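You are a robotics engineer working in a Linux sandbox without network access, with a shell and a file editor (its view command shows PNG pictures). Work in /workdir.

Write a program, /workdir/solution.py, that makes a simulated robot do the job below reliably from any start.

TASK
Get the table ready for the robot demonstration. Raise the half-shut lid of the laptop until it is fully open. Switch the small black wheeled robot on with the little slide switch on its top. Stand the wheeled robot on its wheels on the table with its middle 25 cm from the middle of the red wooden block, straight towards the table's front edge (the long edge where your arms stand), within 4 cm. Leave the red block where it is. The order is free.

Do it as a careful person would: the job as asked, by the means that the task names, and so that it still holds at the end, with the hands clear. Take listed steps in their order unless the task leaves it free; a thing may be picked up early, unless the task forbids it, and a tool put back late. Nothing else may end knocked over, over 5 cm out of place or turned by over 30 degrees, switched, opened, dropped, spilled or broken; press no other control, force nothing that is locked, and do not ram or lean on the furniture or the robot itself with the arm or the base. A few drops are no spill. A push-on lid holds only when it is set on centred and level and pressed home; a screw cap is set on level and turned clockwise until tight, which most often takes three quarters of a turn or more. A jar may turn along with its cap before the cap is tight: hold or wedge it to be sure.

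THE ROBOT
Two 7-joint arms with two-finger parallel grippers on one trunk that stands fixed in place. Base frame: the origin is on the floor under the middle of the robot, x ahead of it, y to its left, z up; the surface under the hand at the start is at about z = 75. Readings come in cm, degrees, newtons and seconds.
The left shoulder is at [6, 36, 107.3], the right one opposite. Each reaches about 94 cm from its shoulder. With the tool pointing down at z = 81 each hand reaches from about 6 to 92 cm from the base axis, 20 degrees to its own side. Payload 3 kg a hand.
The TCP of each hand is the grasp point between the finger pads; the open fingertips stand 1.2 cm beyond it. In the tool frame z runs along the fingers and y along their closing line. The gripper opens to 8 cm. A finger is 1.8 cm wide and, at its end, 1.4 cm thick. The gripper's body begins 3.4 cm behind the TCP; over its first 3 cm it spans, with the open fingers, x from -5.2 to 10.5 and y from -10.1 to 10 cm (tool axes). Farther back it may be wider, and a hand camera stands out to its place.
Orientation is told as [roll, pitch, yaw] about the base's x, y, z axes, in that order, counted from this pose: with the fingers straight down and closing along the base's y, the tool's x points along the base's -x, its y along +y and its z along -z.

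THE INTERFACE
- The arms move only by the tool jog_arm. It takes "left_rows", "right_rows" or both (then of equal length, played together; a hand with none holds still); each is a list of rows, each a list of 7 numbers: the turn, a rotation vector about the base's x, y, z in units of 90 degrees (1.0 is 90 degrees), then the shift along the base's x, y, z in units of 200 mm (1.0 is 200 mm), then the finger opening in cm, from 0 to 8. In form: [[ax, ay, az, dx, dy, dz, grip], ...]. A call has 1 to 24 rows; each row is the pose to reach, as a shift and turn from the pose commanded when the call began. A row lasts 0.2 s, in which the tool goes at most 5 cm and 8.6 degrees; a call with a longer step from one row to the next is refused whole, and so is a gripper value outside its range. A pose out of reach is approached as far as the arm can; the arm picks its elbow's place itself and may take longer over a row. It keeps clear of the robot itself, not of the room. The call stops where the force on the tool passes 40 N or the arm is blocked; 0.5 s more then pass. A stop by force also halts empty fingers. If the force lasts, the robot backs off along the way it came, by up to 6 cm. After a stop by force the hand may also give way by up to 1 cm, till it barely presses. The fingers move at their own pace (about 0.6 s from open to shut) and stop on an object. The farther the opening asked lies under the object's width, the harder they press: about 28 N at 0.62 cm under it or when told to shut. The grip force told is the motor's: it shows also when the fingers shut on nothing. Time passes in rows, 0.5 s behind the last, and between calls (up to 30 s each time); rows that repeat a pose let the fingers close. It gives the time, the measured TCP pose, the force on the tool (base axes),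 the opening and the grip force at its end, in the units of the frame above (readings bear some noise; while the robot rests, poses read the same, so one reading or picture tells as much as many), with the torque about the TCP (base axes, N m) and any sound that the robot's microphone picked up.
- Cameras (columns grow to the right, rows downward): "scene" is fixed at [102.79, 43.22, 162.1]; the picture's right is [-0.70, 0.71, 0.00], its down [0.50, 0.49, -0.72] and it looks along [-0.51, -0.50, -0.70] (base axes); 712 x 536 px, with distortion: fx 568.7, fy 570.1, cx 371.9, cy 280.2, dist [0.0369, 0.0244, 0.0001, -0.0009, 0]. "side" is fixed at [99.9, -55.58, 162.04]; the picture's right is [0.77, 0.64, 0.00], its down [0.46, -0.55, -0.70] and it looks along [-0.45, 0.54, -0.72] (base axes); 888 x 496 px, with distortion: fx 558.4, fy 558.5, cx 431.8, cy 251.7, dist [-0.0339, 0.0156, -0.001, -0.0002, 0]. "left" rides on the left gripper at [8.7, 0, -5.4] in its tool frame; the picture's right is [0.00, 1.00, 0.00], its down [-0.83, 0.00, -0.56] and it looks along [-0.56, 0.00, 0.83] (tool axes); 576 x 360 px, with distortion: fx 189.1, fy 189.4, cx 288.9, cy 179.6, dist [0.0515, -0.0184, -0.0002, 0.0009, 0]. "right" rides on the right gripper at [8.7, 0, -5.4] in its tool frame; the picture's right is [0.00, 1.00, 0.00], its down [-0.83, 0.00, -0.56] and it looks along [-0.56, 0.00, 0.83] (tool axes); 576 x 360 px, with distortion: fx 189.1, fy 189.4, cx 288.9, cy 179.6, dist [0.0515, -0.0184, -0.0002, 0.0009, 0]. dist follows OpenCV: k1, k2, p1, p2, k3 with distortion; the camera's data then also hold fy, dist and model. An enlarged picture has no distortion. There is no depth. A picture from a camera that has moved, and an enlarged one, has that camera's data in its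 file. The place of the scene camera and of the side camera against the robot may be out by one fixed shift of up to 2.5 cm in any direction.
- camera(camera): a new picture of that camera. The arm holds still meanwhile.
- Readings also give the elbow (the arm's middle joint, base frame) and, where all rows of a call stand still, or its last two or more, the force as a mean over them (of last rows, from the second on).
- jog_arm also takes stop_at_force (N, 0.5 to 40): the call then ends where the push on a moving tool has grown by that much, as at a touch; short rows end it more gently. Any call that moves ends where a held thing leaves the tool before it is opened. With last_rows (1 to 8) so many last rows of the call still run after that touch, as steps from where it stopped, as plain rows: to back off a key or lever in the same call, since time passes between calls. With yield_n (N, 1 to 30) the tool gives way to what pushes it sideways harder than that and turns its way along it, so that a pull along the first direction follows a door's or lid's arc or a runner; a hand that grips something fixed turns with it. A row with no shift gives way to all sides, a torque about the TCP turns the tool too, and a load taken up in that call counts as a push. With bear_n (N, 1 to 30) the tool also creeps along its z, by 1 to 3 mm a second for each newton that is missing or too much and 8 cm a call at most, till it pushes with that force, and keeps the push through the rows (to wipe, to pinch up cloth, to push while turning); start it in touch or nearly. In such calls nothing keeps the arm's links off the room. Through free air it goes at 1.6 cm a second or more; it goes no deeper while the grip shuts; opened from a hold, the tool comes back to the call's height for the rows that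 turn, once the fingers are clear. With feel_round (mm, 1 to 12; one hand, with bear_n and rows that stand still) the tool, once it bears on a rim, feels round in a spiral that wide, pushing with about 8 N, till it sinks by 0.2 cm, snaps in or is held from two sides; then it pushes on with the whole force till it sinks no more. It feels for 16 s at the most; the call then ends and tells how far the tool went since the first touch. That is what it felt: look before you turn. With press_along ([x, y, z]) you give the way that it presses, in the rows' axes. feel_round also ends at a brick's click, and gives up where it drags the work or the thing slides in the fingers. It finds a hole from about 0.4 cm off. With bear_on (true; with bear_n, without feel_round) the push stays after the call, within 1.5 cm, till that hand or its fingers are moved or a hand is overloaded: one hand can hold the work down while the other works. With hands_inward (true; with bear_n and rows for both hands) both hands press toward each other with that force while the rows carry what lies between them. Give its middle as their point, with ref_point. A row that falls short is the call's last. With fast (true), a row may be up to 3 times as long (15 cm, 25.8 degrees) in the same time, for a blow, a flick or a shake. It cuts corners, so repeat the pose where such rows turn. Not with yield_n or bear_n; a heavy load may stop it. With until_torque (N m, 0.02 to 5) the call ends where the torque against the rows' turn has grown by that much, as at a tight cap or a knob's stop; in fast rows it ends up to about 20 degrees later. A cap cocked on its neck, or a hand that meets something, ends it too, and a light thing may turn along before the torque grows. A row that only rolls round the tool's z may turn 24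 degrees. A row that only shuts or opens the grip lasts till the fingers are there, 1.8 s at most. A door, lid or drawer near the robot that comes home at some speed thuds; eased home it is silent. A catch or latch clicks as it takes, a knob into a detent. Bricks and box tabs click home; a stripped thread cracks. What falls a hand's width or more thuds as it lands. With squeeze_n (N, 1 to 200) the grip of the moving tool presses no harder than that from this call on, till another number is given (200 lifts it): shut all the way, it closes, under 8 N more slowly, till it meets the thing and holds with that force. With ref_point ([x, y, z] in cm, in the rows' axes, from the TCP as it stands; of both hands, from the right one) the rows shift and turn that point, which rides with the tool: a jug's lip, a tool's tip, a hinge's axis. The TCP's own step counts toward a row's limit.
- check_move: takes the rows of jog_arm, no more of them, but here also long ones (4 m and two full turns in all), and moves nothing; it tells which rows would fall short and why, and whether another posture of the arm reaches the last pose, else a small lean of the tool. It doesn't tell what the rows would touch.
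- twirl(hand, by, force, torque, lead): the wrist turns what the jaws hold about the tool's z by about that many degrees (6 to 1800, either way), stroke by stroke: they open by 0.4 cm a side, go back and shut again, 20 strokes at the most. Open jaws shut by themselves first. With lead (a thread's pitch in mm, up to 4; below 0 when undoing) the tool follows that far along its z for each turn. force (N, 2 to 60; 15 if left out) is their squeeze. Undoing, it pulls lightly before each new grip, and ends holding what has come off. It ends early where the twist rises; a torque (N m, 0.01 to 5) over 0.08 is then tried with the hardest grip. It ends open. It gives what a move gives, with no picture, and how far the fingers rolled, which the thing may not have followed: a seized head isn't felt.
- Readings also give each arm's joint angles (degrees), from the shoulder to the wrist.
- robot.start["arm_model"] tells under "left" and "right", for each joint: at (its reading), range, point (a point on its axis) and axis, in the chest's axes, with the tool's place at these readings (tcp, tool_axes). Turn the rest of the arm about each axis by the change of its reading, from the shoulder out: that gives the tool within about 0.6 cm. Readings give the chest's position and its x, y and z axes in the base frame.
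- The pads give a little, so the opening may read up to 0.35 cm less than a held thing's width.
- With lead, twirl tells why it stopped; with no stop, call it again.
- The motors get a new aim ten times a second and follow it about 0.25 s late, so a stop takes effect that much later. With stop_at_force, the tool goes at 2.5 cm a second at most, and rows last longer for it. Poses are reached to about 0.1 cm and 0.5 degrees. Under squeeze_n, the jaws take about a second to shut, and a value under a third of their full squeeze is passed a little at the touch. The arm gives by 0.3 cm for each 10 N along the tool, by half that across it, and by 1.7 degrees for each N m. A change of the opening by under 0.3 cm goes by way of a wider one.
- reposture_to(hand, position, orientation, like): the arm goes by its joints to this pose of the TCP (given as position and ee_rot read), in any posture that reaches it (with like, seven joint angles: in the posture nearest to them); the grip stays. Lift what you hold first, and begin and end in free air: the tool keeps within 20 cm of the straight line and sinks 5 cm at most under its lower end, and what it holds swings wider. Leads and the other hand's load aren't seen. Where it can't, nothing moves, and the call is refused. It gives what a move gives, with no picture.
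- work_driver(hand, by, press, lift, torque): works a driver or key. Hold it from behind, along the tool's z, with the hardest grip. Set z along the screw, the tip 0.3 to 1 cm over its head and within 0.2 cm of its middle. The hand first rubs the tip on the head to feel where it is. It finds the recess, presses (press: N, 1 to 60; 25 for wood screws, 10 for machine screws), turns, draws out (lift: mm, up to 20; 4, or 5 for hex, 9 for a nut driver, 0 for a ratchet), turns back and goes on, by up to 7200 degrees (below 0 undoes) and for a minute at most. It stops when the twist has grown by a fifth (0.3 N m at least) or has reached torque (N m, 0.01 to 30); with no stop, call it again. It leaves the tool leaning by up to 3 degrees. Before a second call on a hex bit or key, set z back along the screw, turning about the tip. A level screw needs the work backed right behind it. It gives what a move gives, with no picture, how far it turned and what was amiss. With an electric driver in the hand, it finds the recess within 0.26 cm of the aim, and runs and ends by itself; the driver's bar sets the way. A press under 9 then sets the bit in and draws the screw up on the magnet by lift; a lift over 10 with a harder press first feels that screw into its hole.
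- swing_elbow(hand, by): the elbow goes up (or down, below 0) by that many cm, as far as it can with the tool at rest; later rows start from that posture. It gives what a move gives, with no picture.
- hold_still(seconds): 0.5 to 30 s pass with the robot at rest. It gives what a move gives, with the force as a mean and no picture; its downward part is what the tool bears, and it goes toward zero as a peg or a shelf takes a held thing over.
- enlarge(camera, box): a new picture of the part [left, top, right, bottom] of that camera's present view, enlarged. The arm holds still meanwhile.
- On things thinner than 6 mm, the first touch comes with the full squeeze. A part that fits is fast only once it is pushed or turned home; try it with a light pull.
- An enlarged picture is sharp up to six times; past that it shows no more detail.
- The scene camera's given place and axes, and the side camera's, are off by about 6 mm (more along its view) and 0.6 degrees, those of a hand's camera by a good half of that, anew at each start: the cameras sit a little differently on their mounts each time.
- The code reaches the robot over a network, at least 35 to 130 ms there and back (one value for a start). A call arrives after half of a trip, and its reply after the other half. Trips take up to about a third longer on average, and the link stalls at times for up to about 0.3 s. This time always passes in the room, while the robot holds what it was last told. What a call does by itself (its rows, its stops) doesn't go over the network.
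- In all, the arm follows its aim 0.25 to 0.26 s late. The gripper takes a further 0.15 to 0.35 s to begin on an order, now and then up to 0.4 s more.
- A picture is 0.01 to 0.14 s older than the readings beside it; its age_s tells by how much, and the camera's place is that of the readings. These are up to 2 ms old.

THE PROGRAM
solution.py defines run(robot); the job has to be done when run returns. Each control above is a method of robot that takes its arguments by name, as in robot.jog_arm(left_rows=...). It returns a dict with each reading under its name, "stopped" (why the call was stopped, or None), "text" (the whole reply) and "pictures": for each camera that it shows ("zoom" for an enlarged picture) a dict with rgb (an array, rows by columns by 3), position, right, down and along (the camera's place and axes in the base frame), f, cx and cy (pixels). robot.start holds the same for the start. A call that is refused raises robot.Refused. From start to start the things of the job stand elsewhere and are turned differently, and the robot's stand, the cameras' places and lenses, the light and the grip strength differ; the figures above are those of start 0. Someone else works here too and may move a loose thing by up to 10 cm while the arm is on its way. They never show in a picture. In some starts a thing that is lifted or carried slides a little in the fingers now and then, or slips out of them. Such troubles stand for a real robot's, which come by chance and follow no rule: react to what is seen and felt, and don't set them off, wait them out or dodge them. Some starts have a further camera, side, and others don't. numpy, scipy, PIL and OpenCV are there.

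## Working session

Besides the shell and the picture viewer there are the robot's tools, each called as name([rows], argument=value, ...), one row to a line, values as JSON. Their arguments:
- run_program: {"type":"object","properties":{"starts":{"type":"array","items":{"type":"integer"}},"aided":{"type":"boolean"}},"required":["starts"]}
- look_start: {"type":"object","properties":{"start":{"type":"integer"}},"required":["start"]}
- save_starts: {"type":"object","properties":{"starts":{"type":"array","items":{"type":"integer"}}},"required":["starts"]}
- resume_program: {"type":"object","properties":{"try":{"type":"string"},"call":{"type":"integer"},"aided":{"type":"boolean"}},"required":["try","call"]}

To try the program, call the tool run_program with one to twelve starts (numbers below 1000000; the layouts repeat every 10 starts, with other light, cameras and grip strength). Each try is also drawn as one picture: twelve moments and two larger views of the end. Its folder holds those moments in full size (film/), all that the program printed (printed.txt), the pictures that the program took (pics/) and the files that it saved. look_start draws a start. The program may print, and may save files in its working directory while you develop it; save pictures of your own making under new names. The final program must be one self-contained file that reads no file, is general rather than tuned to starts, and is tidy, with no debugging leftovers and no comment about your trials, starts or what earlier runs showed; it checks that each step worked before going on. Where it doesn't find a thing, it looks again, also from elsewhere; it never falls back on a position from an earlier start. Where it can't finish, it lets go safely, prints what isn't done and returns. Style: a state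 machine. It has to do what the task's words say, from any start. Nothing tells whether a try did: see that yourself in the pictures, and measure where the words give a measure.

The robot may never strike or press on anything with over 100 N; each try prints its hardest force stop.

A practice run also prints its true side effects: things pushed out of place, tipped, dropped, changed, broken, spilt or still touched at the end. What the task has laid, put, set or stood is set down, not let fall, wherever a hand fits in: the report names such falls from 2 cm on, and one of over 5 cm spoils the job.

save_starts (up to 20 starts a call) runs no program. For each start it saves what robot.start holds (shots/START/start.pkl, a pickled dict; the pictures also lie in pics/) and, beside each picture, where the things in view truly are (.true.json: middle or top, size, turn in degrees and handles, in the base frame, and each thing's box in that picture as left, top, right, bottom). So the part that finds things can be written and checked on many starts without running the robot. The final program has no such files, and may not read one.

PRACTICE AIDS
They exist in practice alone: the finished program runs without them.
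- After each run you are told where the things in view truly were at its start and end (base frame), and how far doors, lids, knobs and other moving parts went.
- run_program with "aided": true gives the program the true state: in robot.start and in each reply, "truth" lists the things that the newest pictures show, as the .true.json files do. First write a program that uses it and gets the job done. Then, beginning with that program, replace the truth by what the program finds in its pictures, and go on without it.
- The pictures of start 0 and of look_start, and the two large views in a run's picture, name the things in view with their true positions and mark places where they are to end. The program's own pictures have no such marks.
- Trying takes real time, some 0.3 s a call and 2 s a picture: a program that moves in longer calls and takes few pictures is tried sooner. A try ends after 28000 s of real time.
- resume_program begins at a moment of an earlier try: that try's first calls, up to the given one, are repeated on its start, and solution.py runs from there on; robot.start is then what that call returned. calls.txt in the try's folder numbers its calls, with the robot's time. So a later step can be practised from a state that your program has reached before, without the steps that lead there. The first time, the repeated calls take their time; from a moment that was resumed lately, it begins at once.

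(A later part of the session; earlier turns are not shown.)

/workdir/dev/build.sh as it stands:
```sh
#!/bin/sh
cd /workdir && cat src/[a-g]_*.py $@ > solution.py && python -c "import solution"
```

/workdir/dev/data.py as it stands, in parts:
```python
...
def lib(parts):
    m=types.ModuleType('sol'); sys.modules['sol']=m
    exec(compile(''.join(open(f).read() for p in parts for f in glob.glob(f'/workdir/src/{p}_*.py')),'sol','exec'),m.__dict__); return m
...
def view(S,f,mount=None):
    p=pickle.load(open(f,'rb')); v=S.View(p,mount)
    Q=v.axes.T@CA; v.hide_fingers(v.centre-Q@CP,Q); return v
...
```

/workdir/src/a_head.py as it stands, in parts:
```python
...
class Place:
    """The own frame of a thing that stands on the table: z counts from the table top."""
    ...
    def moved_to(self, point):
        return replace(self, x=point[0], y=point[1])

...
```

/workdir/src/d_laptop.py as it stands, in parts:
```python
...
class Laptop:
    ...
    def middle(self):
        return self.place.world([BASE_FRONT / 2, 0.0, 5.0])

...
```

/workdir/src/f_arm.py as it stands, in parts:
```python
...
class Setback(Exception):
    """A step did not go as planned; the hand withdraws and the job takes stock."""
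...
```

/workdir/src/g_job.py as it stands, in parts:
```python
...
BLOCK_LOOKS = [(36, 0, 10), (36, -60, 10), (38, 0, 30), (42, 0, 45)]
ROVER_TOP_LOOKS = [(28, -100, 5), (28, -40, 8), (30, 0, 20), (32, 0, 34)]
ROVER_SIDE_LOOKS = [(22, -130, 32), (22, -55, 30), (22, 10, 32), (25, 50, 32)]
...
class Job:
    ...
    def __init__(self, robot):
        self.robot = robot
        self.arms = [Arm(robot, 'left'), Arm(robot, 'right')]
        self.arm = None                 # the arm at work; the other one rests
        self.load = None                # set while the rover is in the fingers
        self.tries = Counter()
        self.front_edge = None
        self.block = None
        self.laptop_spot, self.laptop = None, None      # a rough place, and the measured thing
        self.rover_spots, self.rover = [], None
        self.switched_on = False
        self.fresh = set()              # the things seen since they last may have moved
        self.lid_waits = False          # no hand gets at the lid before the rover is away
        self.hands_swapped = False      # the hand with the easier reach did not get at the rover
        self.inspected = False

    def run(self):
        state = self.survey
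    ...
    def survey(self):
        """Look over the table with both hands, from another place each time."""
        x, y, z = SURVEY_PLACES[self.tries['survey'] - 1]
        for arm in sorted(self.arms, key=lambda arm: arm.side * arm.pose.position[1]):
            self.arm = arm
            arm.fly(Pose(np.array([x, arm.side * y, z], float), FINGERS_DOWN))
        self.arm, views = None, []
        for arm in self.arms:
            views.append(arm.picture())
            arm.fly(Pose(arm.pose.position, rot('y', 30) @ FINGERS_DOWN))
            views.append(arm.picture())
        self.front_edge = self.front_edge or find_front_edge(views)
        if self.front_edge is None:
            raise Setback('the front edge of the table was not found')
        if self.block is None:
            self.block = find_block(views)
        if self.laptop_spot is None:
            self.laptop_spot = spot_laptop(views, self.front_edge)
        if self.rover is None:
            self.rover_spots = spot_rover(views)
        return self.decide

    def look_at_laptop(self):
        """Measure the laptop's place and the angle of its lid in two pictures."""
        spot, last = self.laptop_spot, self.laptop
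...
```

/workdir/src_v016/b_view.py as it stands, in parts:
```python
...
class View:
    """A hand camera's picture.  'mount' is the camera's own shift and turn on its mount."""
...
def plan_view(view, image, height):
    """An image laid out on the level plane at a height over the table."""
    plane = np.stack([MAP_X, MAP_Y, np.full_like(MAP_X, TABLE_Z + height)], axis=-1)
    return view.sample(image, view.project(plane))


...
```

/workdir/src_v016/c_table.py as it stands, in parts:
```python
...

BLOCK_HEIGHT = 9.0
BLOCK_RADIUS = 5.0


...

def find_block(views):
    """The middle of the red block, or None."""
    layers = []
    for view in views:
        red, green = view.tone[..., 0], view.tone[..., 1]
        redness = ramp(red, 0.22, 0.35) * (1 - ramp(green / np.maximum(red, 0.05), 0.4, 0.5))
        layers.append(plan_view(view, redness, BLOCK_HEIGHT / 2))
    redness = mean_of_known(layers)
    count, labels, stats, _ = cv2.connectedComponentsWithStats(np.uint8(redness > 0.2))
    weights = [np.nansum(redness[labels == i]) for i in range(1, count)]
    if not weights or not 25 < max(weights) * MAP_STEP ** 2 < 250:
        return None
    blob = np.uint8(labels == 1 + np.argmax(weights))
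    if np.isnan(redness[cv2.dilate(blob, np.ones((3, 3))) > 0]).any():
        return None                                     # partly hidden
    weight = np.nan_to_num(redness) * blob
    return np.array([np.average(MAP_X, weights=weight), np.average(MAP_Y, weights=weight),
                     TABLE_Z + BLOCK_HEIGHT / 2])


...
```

```bash
cd /workdir && sed -n '/== set_down/,/== inspect/p' runs/021_start8/trace.txt | grep -v ' hol \| camera \| enlarge ' | cut -c1-200 | head -75
```

```text
== set_down 117
    119 182.9 jog r 15 {'stop_at_force': 3.0} [30.92, 38.45, 84.45] [0.0, -18.1, 40.3] F [-0.2, 1.3, 1.9] gap 5.29 16.0 STOP stopped in row 15 (right hand): the force on the tool changed by as much as
    121 186.9 jog r 5  [30.88, 38.42, 84.45] [0.0, -18.1, 40.3] F [0.02, 0.02, -0.17] gap 6.86 0.1 
    122 188.5 jog r 5  [30.56, 37.95, 86.03] [0.0, -18.1, 40.3] F [-0.5, -0.5, -0.7] gap 6.86 0.1 
    123 190.6 jog r 4  [29.04, 36.82, 92.1] [0.0, -18.1, 40.3] F [0.4, 0.0, -0.3] gap 6.86 0.1 
    125 192.1 jog r 4  [29.0, 36.89, 107.98] [0.0, -18.1, 40.3] F [-0.2, 0.7, 0.1] gap 6.86 0.0 
== look_at_rover 125
    126 check right 5 right hand would fall short: row 5 (row 5: the arm would meet the other arm; short by 2.1 cm and 0.0 degrees; no clear posture reaches the last pose from here; it does with the t
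    127 check right 4 right hand would fall short: row 2, 3, 4 (row 2: the arm is stretched; short by 0.4 cm and 7.0 degrees; no clear posture reaches the last pose from here)
    128 check right 4 right hand would fall short: row 3, 4 (row 3: the arm is stretched; short by 0.6 cm and 14.0 degrees; no clear posture reaches the last pose from here; it does with the tool turn
    130 195.3 jog r 9  [28.12, 29.42, 105.13] [0.1, 0.3, 71.6] F [-0.4, -1.1, -1.1] gap 8.0 0.1 
!!  the wheeled robot could not be made out
== recover 134
    136 199.0 jog r 1  [28.09, 29.42, 108.05] [0.2, 0.3, 71.5] F [0.0, 1.0, -0.9] gap 8.0 0.0 
== look_at_rover 136
    137 check right 5 right hand would fall short: row 5 (row 5: the arm would meet the other arm; short by 5.0 cm and 0.0 degrees; no clear posture reaches the last pose from here; it does with the t
    138 check right 4 right hand would fall short: row 2, 3, 4 (row 2: the arm is stretched; short by 1.1 cm and 4.0 degrees; no clear posture reaches the last pose from here)
    139 check right 3 right hand would fall short: row 2, 3 (row 2: the arm is stretched; short by 3.0 cm and 5.0 degrees; no clear posture reaches the last pose from here; it does with the tool turne
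    141 200.6 jog r 3  [28.4, 30.77, 105.19] [-0.4, 0.3, 71.6] F [-0.5, 0.7, -0.4] gap 8.0 0.0 
  -> measure 1 None [0]
    147 208.7 jog r 22  [33.26, 37.4, 97.12] [0.0, 2.0, -158.8] F [0.2, 0.4, 1.1] gap 8.0 0.1 
    151 214.0 jog r 17  [31.99, 33.76, 96.84] [0.0, 4.2, 126.2] F [0.7, 0.5, 0.2] gap 8.0 0.1 
    154 check right 5 right hand would fall short: row 3, 4, 5 (row 3: the arm is stretched; short by 1.0 cm and 43.0 degrees; no clear posture reaches the last pose from here; it does with the tool t
    155 check right 4 right hand would fall short: row 2, 3, 4 (row 2: the arm is stretched; short by 1.7 cm and 27.0 degrees; no clear posture reaches the last pose from here)
    157 221.0 jog r 24  [28.96, 33.49, 104.62] [0.2, 29.3, -118.5] F [-0.1, -0.3, -0.2] gap 8.0 0.1 
    158 222.0 jog r 2  [28.73, 33.52, 96.77] [0.1, 29.4, -118.6] F [-0.3, -0.6, 0.3] gap 8.0 0.0 
  -> measure 4 None [0, 0, 0, 0]
!!  the wheeled robot could not be made out
== recover 160
    162 224.6 jog r 3  [28.43, 33.54, 108.07] [0.1, 29.3, -118.6] F [0.1, 0.0, -0.4] gap 8.0 0.0 
== survey 162
    163 230.0 jog r 24  [48.25, -15.47, 116.79] [-5.8, -9.8, 91.6] F [-0.9, -0.5, 1.0] gap 8.0 0.1 
    164 233.6 jog r 15  [60.14, -44.88, 121.78] [0.2, 0.0, 0.3] F [0.3, -0.3, -0.9] gap 8.0 0.1 
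    165 236.1 jog l 9  [60.01, 44.97, 122.1] [0.2, 0.2, 0.1] F [0.0, -0.2, 0.0] gap 7.99 0.0 
    168 239.1 jog l 6  [60.06, 44.94, 121.96] [-0.3, 29.7, -0.1] F [0.3, 0.5, -0.1] gap 7.99 0.0 
    173 243.5 jog r 7  [60.1, -44.82, 121.81] [-0.4, 30.0, -0.2] F [-0.5, 0.1, 0.1] gap 8.0 0.1 
  ->  (array([22.,  0.,  0.]), array([-1., -0., -0.])) [58.45 25.34 79.5 ] Place(x=np.float64(83.5159352700419), y=np.float64(-3.417090287107647), z=np.float64(74.9331017727708), yaw=np.float64(-41.96
== look_at_rover 175
    176 247.2 jog l 9  [37.98, 59.91, 121.15] [-0.2, 0.1, -0.1] F [0.3, 0.1, 0.2] gap 7.99 0.0 
    178 252.6 jog r 24  [38.0, 16.94, 111.73] [-8.6, 11.0, 125.5] F [-0.3, -0.1, 0.7] gap 8.0 0.1 
    179 255.2 jog r 10  [30.54, 38.3, 104.4] [-0.3, 29.2, 169.7] F [-0.8, 0.7, 0.3] gap 8.0 0.0  right hand out of reach, approached as far as the arm can: row 10 (row 10: the arm would meet the other
  -> measure 1 (array([-0.22,  0.3 , -0.  ]), np.float64(-1.43)) [3]
    184 check right 3 right hand would fall short: row 2, 3 (row 2: the arm is stretched; short by 1.7 cm and 16.0 degrees; another posture of the arm reaches the last pose)
    185 check right 4 right hand would fall short: row 3 (row 3: the arm is stretched; short by 0.9 cm and 14.0 degrees; another posture of the arm reaches the last pose)
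    187 263.6 jog r 23  [29.69, 35.25, 97.04] [0.0, 2.3, 61.1] F [0.0, -0.3, 1.9] gap 8.0 0.0 
    191 267.8 jog r 12  [26.93, 36.17, 99.56] [0.1, 2.1, 21.1] F [-0.1, 0.1, 0.7] gap 8.0 0.1 
    194 check right 3 right hand would fall short: row 2, 3 (row 2: the arm is stretched; short by 5.7 cm and 25.0 degrees; no clear posture reaches the last pose from here; it does with the tool turn
    195 check right 3 right hand would fall short: row 2, 3 (row 2: the arm is stretched; short by 5.8 cm and 33.0 degrees; no clear posture reaches the last pose from here)
    196 check right 7 right hand would fall short: row 6, 7 (row 6: joint 7 at its end (1 is at the shoulder); short by 0.1 cm and 35.0 degrees; another posture of the arm reaches the last pose)
    197 check right 4 right hand would fall short: row 2, 3, 4 (row 2: the arm is stretched; short by 0.9 cm and 12.0 degrees; no clear posture reaches the last pose from here; it does with the tool t
  -> measure 3 (array([-0.21,  0.32, -0.02]), np.float64(-1.6)) [3, 3, 2]
  -> rover [30.83 38.   74.98] 40.4 False [ 0.02  0.25  0.13 -0.24 -0.01  0.07]
== switch_on 197
    198 check right 5 right hand would fall short: row 3 (row 3: the arm is stretched; short by 0.9 cm and 5.0 degrees; another posture of the arm reaches the last pose)
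    199 check right 6 right hand would fall short: row 4 (row 4: the arm is stretched; short by 0.8 cm and 8.0 degrees; another posture of the arm reaches the last pose)
!!  the right hand cannot get at the switch
== recover 199
    201 271.1 jog r 3  [26.79, 36.29, 107.95] [0.1, 2.1, 21.1] F [-0.3, 0.7, -0.5] gap 8.0 0.1 
== look_at_rover 201
    202 276.6 jog r 24  [37.08, -52.29, 120.02] [0.3, 0.1, 1.6] F [-0.7, -0.2, 0.7] gap 8.0 0.1 
    203 277.8 jog r 3  [38.12, -60.04, 121.19] [-0.2, 0.2, 0.4] F [0.0, 0.9, -0.5] gap 8.0 0.1 
    205 282.5 jog l 20  [30.61, 35.63, 102.65] [0.3, 29.5, -95.3] F [-0.2, 0.0, -0.6] gap 7.99 0.0 
    211 288.6 jog l 13  [32.63, 40.87, 97.05] [-0.1, 1.8, -124.8] F [-0.2, -0.1, 0.9] gap 7.99 0.1 
    215 294.2 jog l 17  [28.92, 40.4, 97.02] [0.0, 4.1, -49.7] F [-0.4, 0.1, 0.5] gap 7.99 0.1 
    219 300.9 jog l 24  [31.66, 41.16, 108.0] [-0.1, 29.3, 75.3] F [-0.1, 1.1, 0.1] gap 7.99 0.0 
    220 302.1 jog l 3  [31.6, 41.32, 96.89] [0.1, 29.4, 75.3] F [0.1, -0.5, 0.4] gap 7.99 0.1 
  -> measure 4 (array([-0.15, -0.25,  0.05]), np.float64(-1.39)) [3, 2, 2, 3]
  -> rover [30.86 38.01 75.05] 40.61 False [ 0.19  0.13  0.36 -0.12 -0.16  0.  ]
== switch_on 222
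    225 309.1 jog l 24  [31.8, 37.29, 108.05] [0.6, 18.7, -36.8] F [-0.3, -0.9, -0.3] gap 7.99 0.1 
    226 310.5 jog l 4  [31.77, 37.31, 96.35] [-0.1, 20.6, -42.3] F [0.5, -0.1, 0.7] gap 7.99 0.1 
  -> measure 1 (array([-0.,  0., -0.]), np.float64(0.0)) [2]
    229 313.1 jog l 4  [36.89, 36.44, 92.63] [-5.0, 20.0, -43.2] F [-0.5, 0.8, 0.5] gap 6.11 0.1 
    230 314.5 jog l 4  [35.81, 36.97, 89.39] [-5.4, 19.7, -43.3] F [0.3, -0.2, -0.2] gap 6.11 0.1 
    231 315.9 jog l 4 {'stop_at_force': 3.0} [35.35, 37.26, 88.08] [-5.4, 19.8, -43.3] F [-0.4, 0.2, 0.8] gap 6.11 0.0 
```

```bash
cd /workdir && sed -n '/== set_down/,/== inspect/p' runs/021_start4/trace.txt | grep '^==\|!!\|->' | cut -c1-160 | head -60
```

```text
== set_down 127
== look_at_rover 137
  -> measure 1 None [0]
!!  the wheeled robot could not be made out
== recover 157
== look_at_rover 159
  -> measure 1 None [0]
!!  the wheeled robot could not be made out
== recover 180
== survey 182
  ->  (array([22.5, -0.2, -0. ]), array([-1.  ,  0.01,  0.  ])) [62.56 16.98 79.5 ] Place(x=np.float64(83.55295560435418), y=np.float64(-12.79644529566539), z=n
== look_at_rover 195
  -> measure 1 None [0]
!!  the wheeled robot could not be made out
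== recover 216
== look_at_rover 218
  -> measure 1 None [0]
!!  the wheeled robot could not be made out
== recover 239
== look_at_rover 241
  -> measure 1 None [0]
!!  the wheeled robot could not be made out
== recover 262
== look_at_rover 264
!!  the wheeled robot could not be made out
== recover 271
== look_at_rover 273
!!  the wheeled robot could not be made out
== recover 279
== look_at_rover 281
!!  the wheeled robot could not be made out
== recover 287
== look_at_rover 289
!!  the right hand cannot get a look at the wheeled robot
== recover 293
== look_at_rover 293
  -> measure 4 (array([ 0.37, -0.08,  0.04]), np.float64(-1.02)) [3, 3, 2, 3]
  -> rover [31.12 43.86 75.04] 82.98 False [-0.05 -0.39 -0.68 -0.05  0.36  0.04]
== switch_on 318
  -> measure 1 (array([ 0.02, -0.  , -0.  ]), np.float64(-0.02)) [2]
  -> corner [-0.76 -1.82  9.62]
== look_at_rover 334
  -> measure 1 (array([-0.15,  0.02,  0.04]), np.float64(-2.26)) [3]
  -> rover [31.06 43.55 75.04] 81.74 True [-0.05 -0.39 -0.68 -0.05  0.36  0.04]
== inspect 340
```

```bash
cd /workdir && python - <<'E'
def sub(p,a,b):
    s=open(p).read(); assert s.count(a)==1,(a,s.count(a)); open(p,'w').write(s.replace(a,b))
g='src/g_job.py'
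sub(g,"ROVER_TOP_LOOKS = [(28, -100, 5), (28, -40, 8), (30, 0, 20), (32, 0, 34)]",
      "ROVER_TOP_LOOKS = [(28, -100, 5), (28, -40, 8), (28, -160, 5), (26, -70, 16), (30, 0, 20)]")
sub(g,'''        if self.rover is None:
            if self.tries['look_at_rover'] % 3 == 0:
                self.rover_spots = others
            raise Setback('the wheeled robot could not be made out')
        self.rover_spots = []
''','''        if self.rover is None:          # two looks with each hand, then on to the next spot
            self.missed_looks += 1
            self.hands_swapped ^= self.missed_looks % 2 == 0
            if self.missed_looks % 4 == 0:
                self.rover_spots = others
            raise Setback('the wheeled robot could not be made out')
        self.rover_spots, self.missed_looks = [], 0
''')
sub(g,'''        self.inspected = False

    def run(self):''','''        self.missed_looks = 0           # looks in a row that did not make out the rover
        self.inspected = False

    def run(self):''')
import glob,re,numpy as np
ty=[40,35,45,40,40,40,35,35,50,40]; B=[(58.8,18.3),(59.8,22.3),(56.4,26.4),(56.6,27.1),(61.8,16.2),(62.2,17.9),(63.3,10.8),(58.4,20.4),(57.9,25.1),(61.1,22.8)]
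worst=[]
for d in sorted(glob.glob('runs/01[4679]_*/trace.txt')):
    t=open(d).read(); s=int(re.search(r'start(\d+)',d)[1])%10
    v=lambda x:np.array(x.split()[:2],float)
    r=re.findall(r'-> rover \[(.*?)\]',t); b=re.findall(r'-> block \[(.*?)\]',t)
    if r and b: worst.append((round(float(np.linalg.norm(v(r[0])-[54,ty[s]-49.7])),2),round(max(float(np.linalg.norm(v(x)-B[s])) for x in b),2)))
print(len(worst),np.max(worst,axis=0),np.mean(worst,axis=0))
E
cat > dev/e_move.py <<'EOF'

def _once(name,fn):
    f=getattr(Job,name)
    def g(self):
        if self.tries[name]==1: fn(self)
        return f(self)
    g.__name__=name; setattr(Job,name,g)
def _d(self,k):
    a=np.radians(self.robot.start['left_position'][0]*977+k*131); d=np.array([np.cos(a),np.sin(a),0]); return d
def _lap(self):
    d=_d(self,0)*7; print('belief laptop',d); p=self.laptop.place
    self.laptop=replace(self.laptop,place=Place(p.x-abs(d[0]),p.y+d[1],p.z,p.yaw+8)); self.laptop_spot=self.laptop.place.moved_to(self.laptop.middle())
def _rov(self):
    d=_d(self,1)*10; print('belief rover',d); self.rover=replace(self.rover.moved_to(self.rover.origin+d),yaw=self.rover.yaw+15)
    d=_d(self,2)*9; d[0]=abs(d[0]); print('belief block',d); self.block=self.block+d
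def _sw(self):
    d=_d(self,3)*3; print('belief rover',d); self.rover=self.rover.moved_to(self.rover.origin+d*.4)
_once('raise_lid',_lap); _once('pick_up',_rov); _once('switch_on',_sw)
EOF
dev/build.sh dev/dbg.py dev/e_move.py; awk 'length>100{print FILENAME": "FNR": "length}' src/*.py
```

```text
31 [0.13 1.31] [0.05354839 0.97193548]
```

run_program(starts=[1,3,5,8], aided=true)

```text
start 1: the program ran to its end; ended at 505 s after 366 calls; force stops 0; side effects: none; picture: runs/022_start1/film.png
truly, at the start (base frame, cm): laptop lid middle [85.7, -20.3, 83.4], turned to 35.0 degrees (shut 0.0, open 105.0); robot power switch middle [55.1, -16.2, 84.6], slid to 0.0 (shut 0.0, open 0.7); wheeled robot middle [54.0, -14.7, 81.4], turned -140.0 degrees; table middle [69.5, 35.0, 37.5], turned -90.0 degrees; obstacle block middle [59.8, 22.3, 79.5], turned 0.0 degrees; right robot wheel middle [58.8, -17.5, 77.9], turned to -0.0 degrees (shut 0.0, open 360.0); right arrow key middle [75.7, -28.5, 76.2], slid to -0.0 (shut 0.0, open 0.2); down arrow key middle [77.0, -27.1, 76.2], slid to -0.0 (shut 0.0, open 0.2); second shift key middle [77.9, -28.9, 76.2], slid to -0.0 (shut 0.0, open 0.2); enter key middle [79.0, -30.6, 76.2], slid to -0.0 (shut 0.0, open 0.2); left robot wheel middle [52.1, -9.4, 77.9], turned to -0.0 degrees (shut 0.0, open 360.0); backslash key middle [79.9, -32.4, 76.2], slid to -0.0 (shut 0.0, open 0.2)
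truly, at the end (base frame, cm): laptop lid middle [98.7, -32.1, 84.6], turned to 130.0 degrees (shut 0.0, open 105.0); robot power switch middle [37.0, 21.9, 84.6], slid to 0.7 (shut 0.0, open 0.7); wheeled robot middle [35.4, 23.0, 81.4], turned -141.0 degrees; table middle [69.5, 35.0, 37.5], turned -90.0 degrees
truly, parts that move: laptop lid turns from 0 (shut) to 105 (open) degrees: 35 at the start, 35 to 130 on the way, 130 at the end; robot power switch slides from 0 (shut) to 7 (open) mm: 0 at the start, 0 to 7 on the way, 7 at the end; right robot wheel turns from 0 (shut) to 360 (open) degrees: -0 at the start, -3.4 to -0 on the way, -2.7 at the end; right arrow key slides from 0 (shut) to 2 (open) mm: -0 at the start, -0 to -0 on the way, -0 at the end; down arrow key slides from 0 (shut) to 2 (open) mm: -0 at the start, -0 to -0 on the way, -0 at the end; second shift key slides from 0 (shut) to 2 (open) mm: -0 at the start, -0 to -0 on the way, -0 at the end; enter key slides from 0 (shut) to 2 (open) mm: -0 at the start, -0 to -0 on the way, -0 at the end; left robot wheel turns from 0 (shut) to 360 (open) degrees: -0 at the start, -2.8 to 0.2 on the way, -1.8 at the end
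belief laptop [ 1.96 -6.72  0.  ]
raise_lid: the laptop is not where it was seen
look_at_laptop: the laptop is not where it was expected
belief rover [5.41 8.41 0.  ]
belief block [ 8.91 -1.29  0.  ]
pick_up: the wheeled robot is not where it was seen
belief rover [ 2.27 -1.96  0.  ]
switch_on: the wheeled robot is not where it was seen
The table is ready.

start 3: the program ran to its end; ended at 551 s after 373 calls; force stops 0; side effects: none; picture: runs/022_start3/film.png
truly, at the start (base frame, cm): laptop lid middle [85.7, -15.3, 83.4], turned to 35.0 degrees (shut 0.0, open 105.0); wheeled robot middle [54.0, -9.7, 81.4], turned -140.0 degrees; table middle [69.5, 40.0, 37.5], turned -90.0 degrees; obstacle block middle [56.6, 27.1, 79.5], turned 0.0 degrees; right robot wheel middle [58.8, -12.5, 77.9], turned to -0.0 degrees (shut 0.0, open 360.0); left robot wheel middle [52.1, -4.4, 77.9], turned to -0.0 degrees (shut 0.0, open 360.0); right arrow key middle [75.7, -23.5, 76.2], slid to -0.0 (shut 0.0, open 0.2); down arrow key middle [77.0, -22.1, 76.2], slid to -0.0 (shut 0.0, open 0.2)
truly, at the end (base frame, cm): laptop lid middle [98.7, -27.1, 84.6], turned to 130.0 degrees (shut 0.0, open 105.0); robot power switch middle [33.5, 26.7, 84.6], slid to 0.7 (shut 0.0, open 0.7); wheeled robot middle [31.6, 26.3, 81.4], turned -95.0 degrees; table middle [69.5, 40.0, 37.5], turned -90.0 degrees
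truly, parts that move: laptop lid turns from 0 (shut) to 105 (open) degrees: 35 at the start, 35 to 130 on the way, 130 at the end; right robot wheel turns from 0 (shut) to 360 (open) degrees: -0 at the start, -1.5 to 1.7 on the way, -1.4 at the end; left robot wheel turns from 0 (shut) to 360 (open) degrees: -0 at the start, -0.3 to -0 on the way, -0.3 at the end; right arrow key slides from 0 (shut) to 2 (open) mm: -0 at the start, -0 to -0 on the way, -0 at the end; down arrow key slides from 0 (shut) to 2 (open) mm: -0 at the start, -0 to -0 on the way, -0 at the end; trackpad slides from 0 (shut) to 1 (open) mm: -0 at the start, -0 to -0 on the way, -0 at the end; up arrow key slides from 0 (shut) to 2 (open) mm: -0 at the start, -0 to -0 on the way, -0 at the end; left arrow key slides from 0 (shut) to 2 (open) mm: -0 at the start, -0 to -0 on the way, -0 at the end
belief laptop [-5.76  3.98  0.  ]
raise_lid: the laptop is not where it was seen
look_at_laptop: the laptop is not where it was expected
belief rover [ 1.1  -9.94  0.  ]
belief block [6.1  6.62 0.  ]
pick_up: the wheeled robot is not where it was seen
belief rover [-3.    0.09  0.  ]
switch_on: the right hand cannot get at the switch
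The table is ready.

start 5: the program ran to its end; ended at 673 s after 471 calls; force stops 0; side effects: none; picture: runs/022_start5/film.png
truly, at the start (base frame, cm): laptop lid middle [85.7, -15.3, 83.4], turned to 35.0 degrees (shut 0.0, open 105.0); robot power switch middle [55.1, -11.2, 84.6], slid to 0.0 (shut 0.0, open 0.7); wheeled robot middle [54.0, -9.7, 81.4], turned -140.0 degrees; table middle [69.5, 40.0, 37.5], turned -90.0 degrees; obstacle block middle [62.2, 17.9, 79.5], turned 0.0 degrees
truly, at the end (base frame, cm): laptop lid middle [98.7, -27.1, 84.6], turned to 130.0 degrees (shut 0.0, open 105.0); robot power switch middle [38.8, 16.6, 84.6], slid to 0.7 (shut 0.0, open 0.7); wheeled robot middle [37.2, 17.7, 81.4], turned -142.0 degrees; table middle [69.5, 40.0, 37.5], turned -90.0 degrees
truly, parts that move: laptop lid turns from 0 (shut) to 105 (open) degrees: 35 at the start, 35 to 130 on the way, 130 at the end; robot power switch slides from 0 (shut) to 7 (open) mm: 0 at the start, 0 to 7 on the way, 7 at the end; right robot wheel turns from 0 (shut) to 360 (open) degrees: -0 at the start, -4.8 to 3.3 on the way, -4.8 at the end; left robot wheel turns from 0 (shut) to 360 (open) degrees: -0 at the start, -0.8 to 4.2 on the way, 3.9 at the end; right arrow key slides from 0 (shut) to 2 (open) mm: -0 at the start, -0 to -0 on the way, -0 at the end; down arrow key slides from 0 (shut) to 2 (open) mm: -0 at the start, -0 to -0 on the way, -0 at the end; trackpad slides from 0 (shut) to 1 (open) mm: -0 at the start, -0 to -0 on the way, -0 at the end; up arrow key slides from 0 (shut) to 2 (open) mm: -0 at the start, -0 to -0 on the way, -0 at the end
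belief laptop [-6.97  0.69  0.  ]
raise_lid: the laptop is not where it was seen
look_at_laptop: the laptop is not where it was expected
belief rover [ 5.78 -8.16  0.  ]
belief block [2.13 8.74 0.  ]
pick_up: the wheeled robot is not where it was seen
carry: the carry was held up
carry: the wheeled robot has slipped in the fingers
belief rover [-2.67 -1.38  0.  ]
switch_on: the wheeled robot is not where it was seen
pick_up: the wheeled robot is not where it was seen
The table is ready.

start 8: the program ran to its end; ended at 813 s after 568 calls; force stops 0; side effects: none; picture: runs/022_start8/film.png
truly, at the start (base frame, cm): laptop lid middle [85.7, -5.3, 83.4], turned to 35.0 degrees (shut 0.0, open 105.0); robot power switch middle [55.1, -1.2, 84.6], slid to 0.0 (shut 0.0, open 0.7); wheeled robot middle [54.0, 0.3, 81.4], turned -140.0 degrees; table middle [69.5, 50.0, 37.5], turned -90.0 degrees; obstacle block middle [57.9, 25.1, 79.5], turned 0.0 degrees; left robot wheel middle [52.1, 5.6, 77.9], turned to -0.0 degrees (shut 0.0, open 360.0); right robot wheel middle [58.8, -2.5, 77.9], turned to -0.0 degrees (shut 0.0, open 360.0)
truly, at the end (base frame, cm): laptop lid middle [98.7, -17.1, 84.6], turned to 130.0 degrees (shut 0.0, open 105.0); robot power switch middle [34.0, 23.0, 84.6], slid to 0.7 (shut 0.0, open 0.7); wheeled robot middle [32.4, 24.0, 81.4], turned -139.0 degrees; table middle [69.5, 50.0, 37.5], turned -90.0 degrees
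truly, parts that move: laptop lid turns from 0 (shut) to 105 (open) degrees: 35 at the start, 35 to 130 on the way, 130 at the end; robot power switch slides from 0 (shut) to 7 (open) mm: 0 at the start, 0 to 7 on the way, 7 at the end; left robot wheel turns from 0 (shut) to 360 (open) degrees: -0 at the start, -0 to 12.4 on the way, 12.4 at the end; right robot wheel turns from 0 (shut) to 360 (open) degrees: -0 at the start, -0 to 10.6 on the way, 10 at the end; trackpad slides from 0 (shut) to 1 (open) mm: -0 at the start, -0 to -0 on the way, -0 at the end; right arrow key slides from 0 (shut) to 2 (open) mm: -0 at the start, -0 to -0 on the way, -0 at the end; space key slides from 0 (shut) to 2 (open) mm: -0 at the start, -0 to -0 on the way, -0 at the end; n key slides from 0 (shut) to 2 (open) mm: -0 at the start, -0 to -0 on the way, -0 at the end
belief laptop [-5.25  4.63  0.  ]
raise_lid: the laptop is not where it was seen
look_at_laptop: the laptop is not where it was expected
belief rover [ -0.08 -10.     0.  ]
belief block [6.84 5.85 0.  ]
pick_up: the wheeled robot is not where it was seen
carry: the wheeled robot has slipped in the fingers
carry: the wheeled robot has slipped in the fingers
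carry: the wheeled robot has slipped in the fingers
belief rover [-2.97  0.44  0.  ]
switch_on: the wheeled robot is not where it was seen
switch_on: the right hand cannot get at the switch
carry: the carry was held up
carry: the wheeled robot has slipped in the fingers
The table is ready.
```

```bash
cd /workdir && cat dev/data.py && grep -n -B8 'not where it was seen' runs/022_start5/trace.txt | tail -10 | cut -c1-200
```

```text
import pickle,sys,numpy as np,cv2,glob,types
np.set_printoptions(suppress=True,precision=2,linewidth=200)
def lib(parts):
    m=types.ModuleType('sol'); sys.modules['sol']=m
    exec(compile(''.join(open(f).read() for p in parts for f in glob.glob(f'/workdir/src/{p}_*.py')),'sol','exec'),m.__dict__); return m
STARTS=[0,1,2,4,6,8,13,15,17,19]
CP=np.array([8.7,0,-5.4]); CA=np.array([[0,1,0],[-0.8273,0,-0.5617],[-0.5617,0,0.8273]])
def view(S,f,mount=None):
    p=pickle.load(open(f,'rb')); v=S.View(p,mount)
    Q=v.axes.T@CA; v.hide_fingers(v.centre-Q@CP,Q); return v
def truth(s):
    T,t=pickle.load(open(f'/workdir/runs/011_start{s}/truth.pkl','rb'))
    return T,{k['name']:k for k in t}
def show(im,g=0.6): 
    im=np.nan_to_num(im,nan=0.0)
    if im.ndim==2: im=np.dstack([im]*3)
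    return np.ascontiguousarray((255*np.clip(im[...,::-1]/1.2,0,1)**g).astype(np.uint8))
--
404-  -> rover [39.98 27.19 75.04] 38.2 True [-0.1  -0.19  0.4   0.05 -0.01 -0.05]
405-== pick_up 380
406-    381 check right 11 right hand would fall short: row 5, 6, 7, 8, 9, 10, 11 (row 5: joint 7 at its end (1 is at the shoulder); short by 0.3 cm and 92.0 degrees; another posture of the arm reache
407-    383 check right 4 right hand would fall short: row 2, 3, 4 (row 2: the arm is stretched; short by 1.0 cm and 19.0 degrees; no clear posture reaches the last pose from here; it does with the to
408-    385 549.9 jog r 16  [39.22, 26.66, 96.55] [0.2, 10.3, 38.2] F [0.1, -0.3, 1.2] gap 7.97 0.2 
409-    386 551.0 hol r 0 {'seconds': 0.5} [39.25, 26.66, 96.53] [0.2, 10.3, 38.2] F [0.1, 0.25, 0.02] gap 7.97 0.1 
410-    387 enlarge {'camera': 'right', 'box': [202, 125, 374, 232]} ('laptop lid', [98.7, -27.1, 84.6], None, None, 130.0) ('robot power switch', [41.6, 26.2, 84.6], None, None, 0.7) ('wheeled robot'
411-  -> measure 1 None [2]
412:!!  the wheeled robot is not where it was seen
```

```bash
cd /workdir && cat > dev/t7.py <<'E'
import sys,glob,re,pickle,numpy as np
sys.path.insert(0,'/workdir/dev')
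src=''.join(open(f).read() for f in sorted(glob.glob('/workdir/src/[a-f]_*.py')))
import types
S=types.ModuleType('S'); sys.modules['S']=S
exec(src.replace("def find_block(views):","def find_block(views,H):").replace("plan_view(view, redness, BLOCK_HEIGHT / 2)","plan_view(view, redness, H)"),S.__dict__)
B=[(58.8,18.3),(59.8,22.3),(56.4,26.4),(56.6,27.1),(61.8,16.2),(62.2,17.9),(63.3,10.8),(58.4,20.4),(57.9,25.1),(61.1,22.8)]
E={}
for d in sorted(glob.glob('/workdir/runs/01[679]_*')):
    t=open(d+'/trace.txt').read(); s=int(re.search(r'start(\d+)',d)[1])%10
    for n in re.findall(r'(\d+) camera .*\n  -> block',t):
        v=S.View(pickle.load(open(f'{d}/p{int(n):03d}.pkl','rb')))
        for H in (4.5,6,7,7.5,8,9):
            E.setdefault(H,[]).append(S.find_block([v],H)[:2]-B[s])
for H,e in E.items():
    e=np.array(e); print(H,len(e),e.mean(0).round(2),e.std(0).round(2),np.linalg.norm(e,axis=1).max().round(2))
E
python dev/t7.py
```

```text
4.5 54 [0.75 0.44] [0.18 0.36] 1.31
6 54 [ 0.19 -0.1 ] [0.21 0.24] 0.8
7 54 [-0.2  -0.47] [0.24 0.28] 0.98
7.5 54 [-0.37 -0.64] [0.27 0.31] 1.26
8 54 [-0.58 -0.83] [0.31 0.39] 1.59
9 54 [-0.95 -1.18] [0.36 0.53] 2.15
```

```bash
cd /workdir && python - <<'E'
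def sub(p,a,b):
    s=open(p).read(); assert s.count(a)==1,(a,s.count(a)); open(p,'w').write(s.replace(a,b))
c='src/c_table.py'
sub(c,"BLOCK_HEIGHT = 9.0\nBLOCK_RADIUS = 5.0\n","BLOCK_HEIGHT, BLOCK_RADIUS = 9.0, 5.0\nBLOCK_OUTLINE_HEIGHT = 6.0      # above its middle, as perspective enlarges the top face\n")
sub(c,"plan_view(view, redness, BLOCK_HEIGHT / 2)","plan_view(view, redness, BLOCK_OUTLINE_HEIGHT)")
E
cat > dev/t8.py <<'E'
import sys,glob,re,pickle,numpy as np
sys.path.insert(0,'/workdir/dev')
from data import *
S=lib('abcdef')
B=[(58.8,18.3),(59.8,22.3),(56.4,26.4),(56.6,27.1),(61.8,16.2),(62.2,17.9),(63.3,10.8),(58.4,20.4),(57.9,25.1),(61.1,22.8)]
e=[]
for d in sorted(glob.glob('/workdir/runs/01[679]_*')):
    t=open(d+'/trace.txt').read(); s=int(re.search(r'start(\d+)',d)[1])%10
    ns=re.findall(r'(\d+) camera',t)[:4]
    b=S.find_block([view(S,f'{d}/p{int(n):03d}.pkl') for n in ns])
    e.append(np.nan if b is None else np.linalg.norm(b[:2]-B[s]))
print(np.array(e))
E
python dev/t8.py; dev/build.sh; grep -n 'LOG\|pickle\|open(\|truth\|trace' solution.py; sed -n '/the state machine/,$p' solution.py | sed -n '1,60p'
```

```text
[0.98 0.46 1.57 0.61 0.63 0.82 0.17 0.7  1.05 0.87 0.34 0.76 0.61 1.43 0.72 0.85 0.2  0.73 0.72 0.81 0.85 1.42 0.77 0.71 0.92 0.71 1.06 1.23]
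872:    def lid_is_open(self):
1044:        lid_due = 'laptop' in self.fresh and not self.lid_is_open() and self.may(self.raise_lid)
1243:            ('the lid is not seen to be fully open', 'laptop', self.lid_is_open()),
# ------------------------------------------------------------------------ the state machine

class Job:
    """Each state is a method that gives the next state.

    'decide' picks the next step from what has been seen.  Whatever a hand has touched is
    looked at again before the job goes on, and a setback leads through 'recover' to 'decide'.
    """

    MOST_TRIES = {'survey': len(SURVEY_PLACES), 'look_at_laptop': 10, 'raise_lid': 5,
                  'look_at_block': 14, 'look_at_rover': 36, 'pick_up': 14, 'switch_on': 8,
                  'inspect': 4}

    def __init__(self, robot):
        self.robot = robot
        self.arms = [Arm(robot, 'left'), Arm(robot, 'right')]
        self.arm = None                 # the arm at work; the other one rests
        self.load = None                # set while the rover is in the fingers
        self.tries = Counter()
        self.front_edge = None
        self.block = None
        self.laptop_spot, self.laptop = None, None      # a rough place, and the measured thing
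        self.rover_spots, self.rover = [], None
        self.switched_on = False
        self.fresh = set()              # the things seen since they last may have moved
        self.lid_waits = False          # no hand gets at the lid before the rover is away
        self.hands_swapped = False      # the hand with the easier reach did not get at the rover
        self.missed_looks = 0           # looks in a row that did not make out the rover
        self.inspected = False

    def run(self):
        state = self.survey
        while state is not None:
            name = state.__name__
            self.tries[name] += 1
            try:
                state = state()
            except (Setback, self.robot.Refused) as setback:
                print(f'{name}: {setback}')
                state = {'recover': self.finish, 'finish': None}.get(name, self.recover)

    def may(self, state):
        return self.tries[state.__name__] < self.MOST_TRIES[state.__name__]

    # what is known

    def goal(self):
        """Where the rover's middle belongs, kept far enough from the edge for it to stand."""
        point, outward = self.front_edge
        goal = self.block + GOAL_DISTANCE * outward
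        return goal - outward * max(0.0, (goal - point) @ outward + ROVER_RADIUS - 0.5)

    def lid_is_open(self):
        return self.laptop is not None and self.laptop.angle >= LID_OPEN

    def is_at_goal(self, rover):
        return (rover is not None and self.block is not None
                and flat_distance(rover.origin, self.goal()) <= GOAL_TOLERANCE)

    def likely_rover(self):
```

```bash
cd /workdir && python - <<'E'
import ast,re,collections
src=open('solution.py').read(); t=ast.parse(src)
loads=collections.Counter(n.id for n in ast.walk(t) if isinstance(n,ast.Name) and isinstance(n.ctx,ast.Load))
loads.update(n.attr for n in ast.walk(t) if isinstance(n,ast.Attribute) and isinstance(n.ctx,ast.Load))
defs={n.id for n in ast.walk(t) if isinstance(n,ast.Name) and isinstance(n.ctx,ast.Store)}|{n.name for n in ast.walk(t) if isinstance(n,(ast.FunctionDef,ast.ClassDef))}|{n.attr for n in ast.walk(t) if isinstance(n,ast.Attribute) and isinstance(n.ctx,ast.Store)}
print('unused:',sorted(d for d in defs if not loads[d]))
import builtins
args={a.arg for n in ast.walk(t) if isinstance(n,ast.arguments) for a in n.args+n.kwonlyargs+[x for x in (n.vararg,n.kwarg) if x]}
imps={(a.asname or a.name) for n in ast.walk(t) if isinstance(n,(ast.Import,ast.ImportFrom)) for a in n.names}
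print('undefined:',sorted({n.id for n in ast.walk(t) if isinstance(n,ast.Name)}-defs-args-imps-set(dir(builtins))))
print(max(map(len,src.splitlines())),len(src.splitlines()),'triple blank' if '\n\n\n\n' in src else 'spacing ok')
E
md5sum solution.py
```

```text
unused: ['_', '__init__', 'stats']
undefined: ['setback']
100 1256 spacing ok
6666208a321c4062c301e3399e0c45e2  solution.py
```

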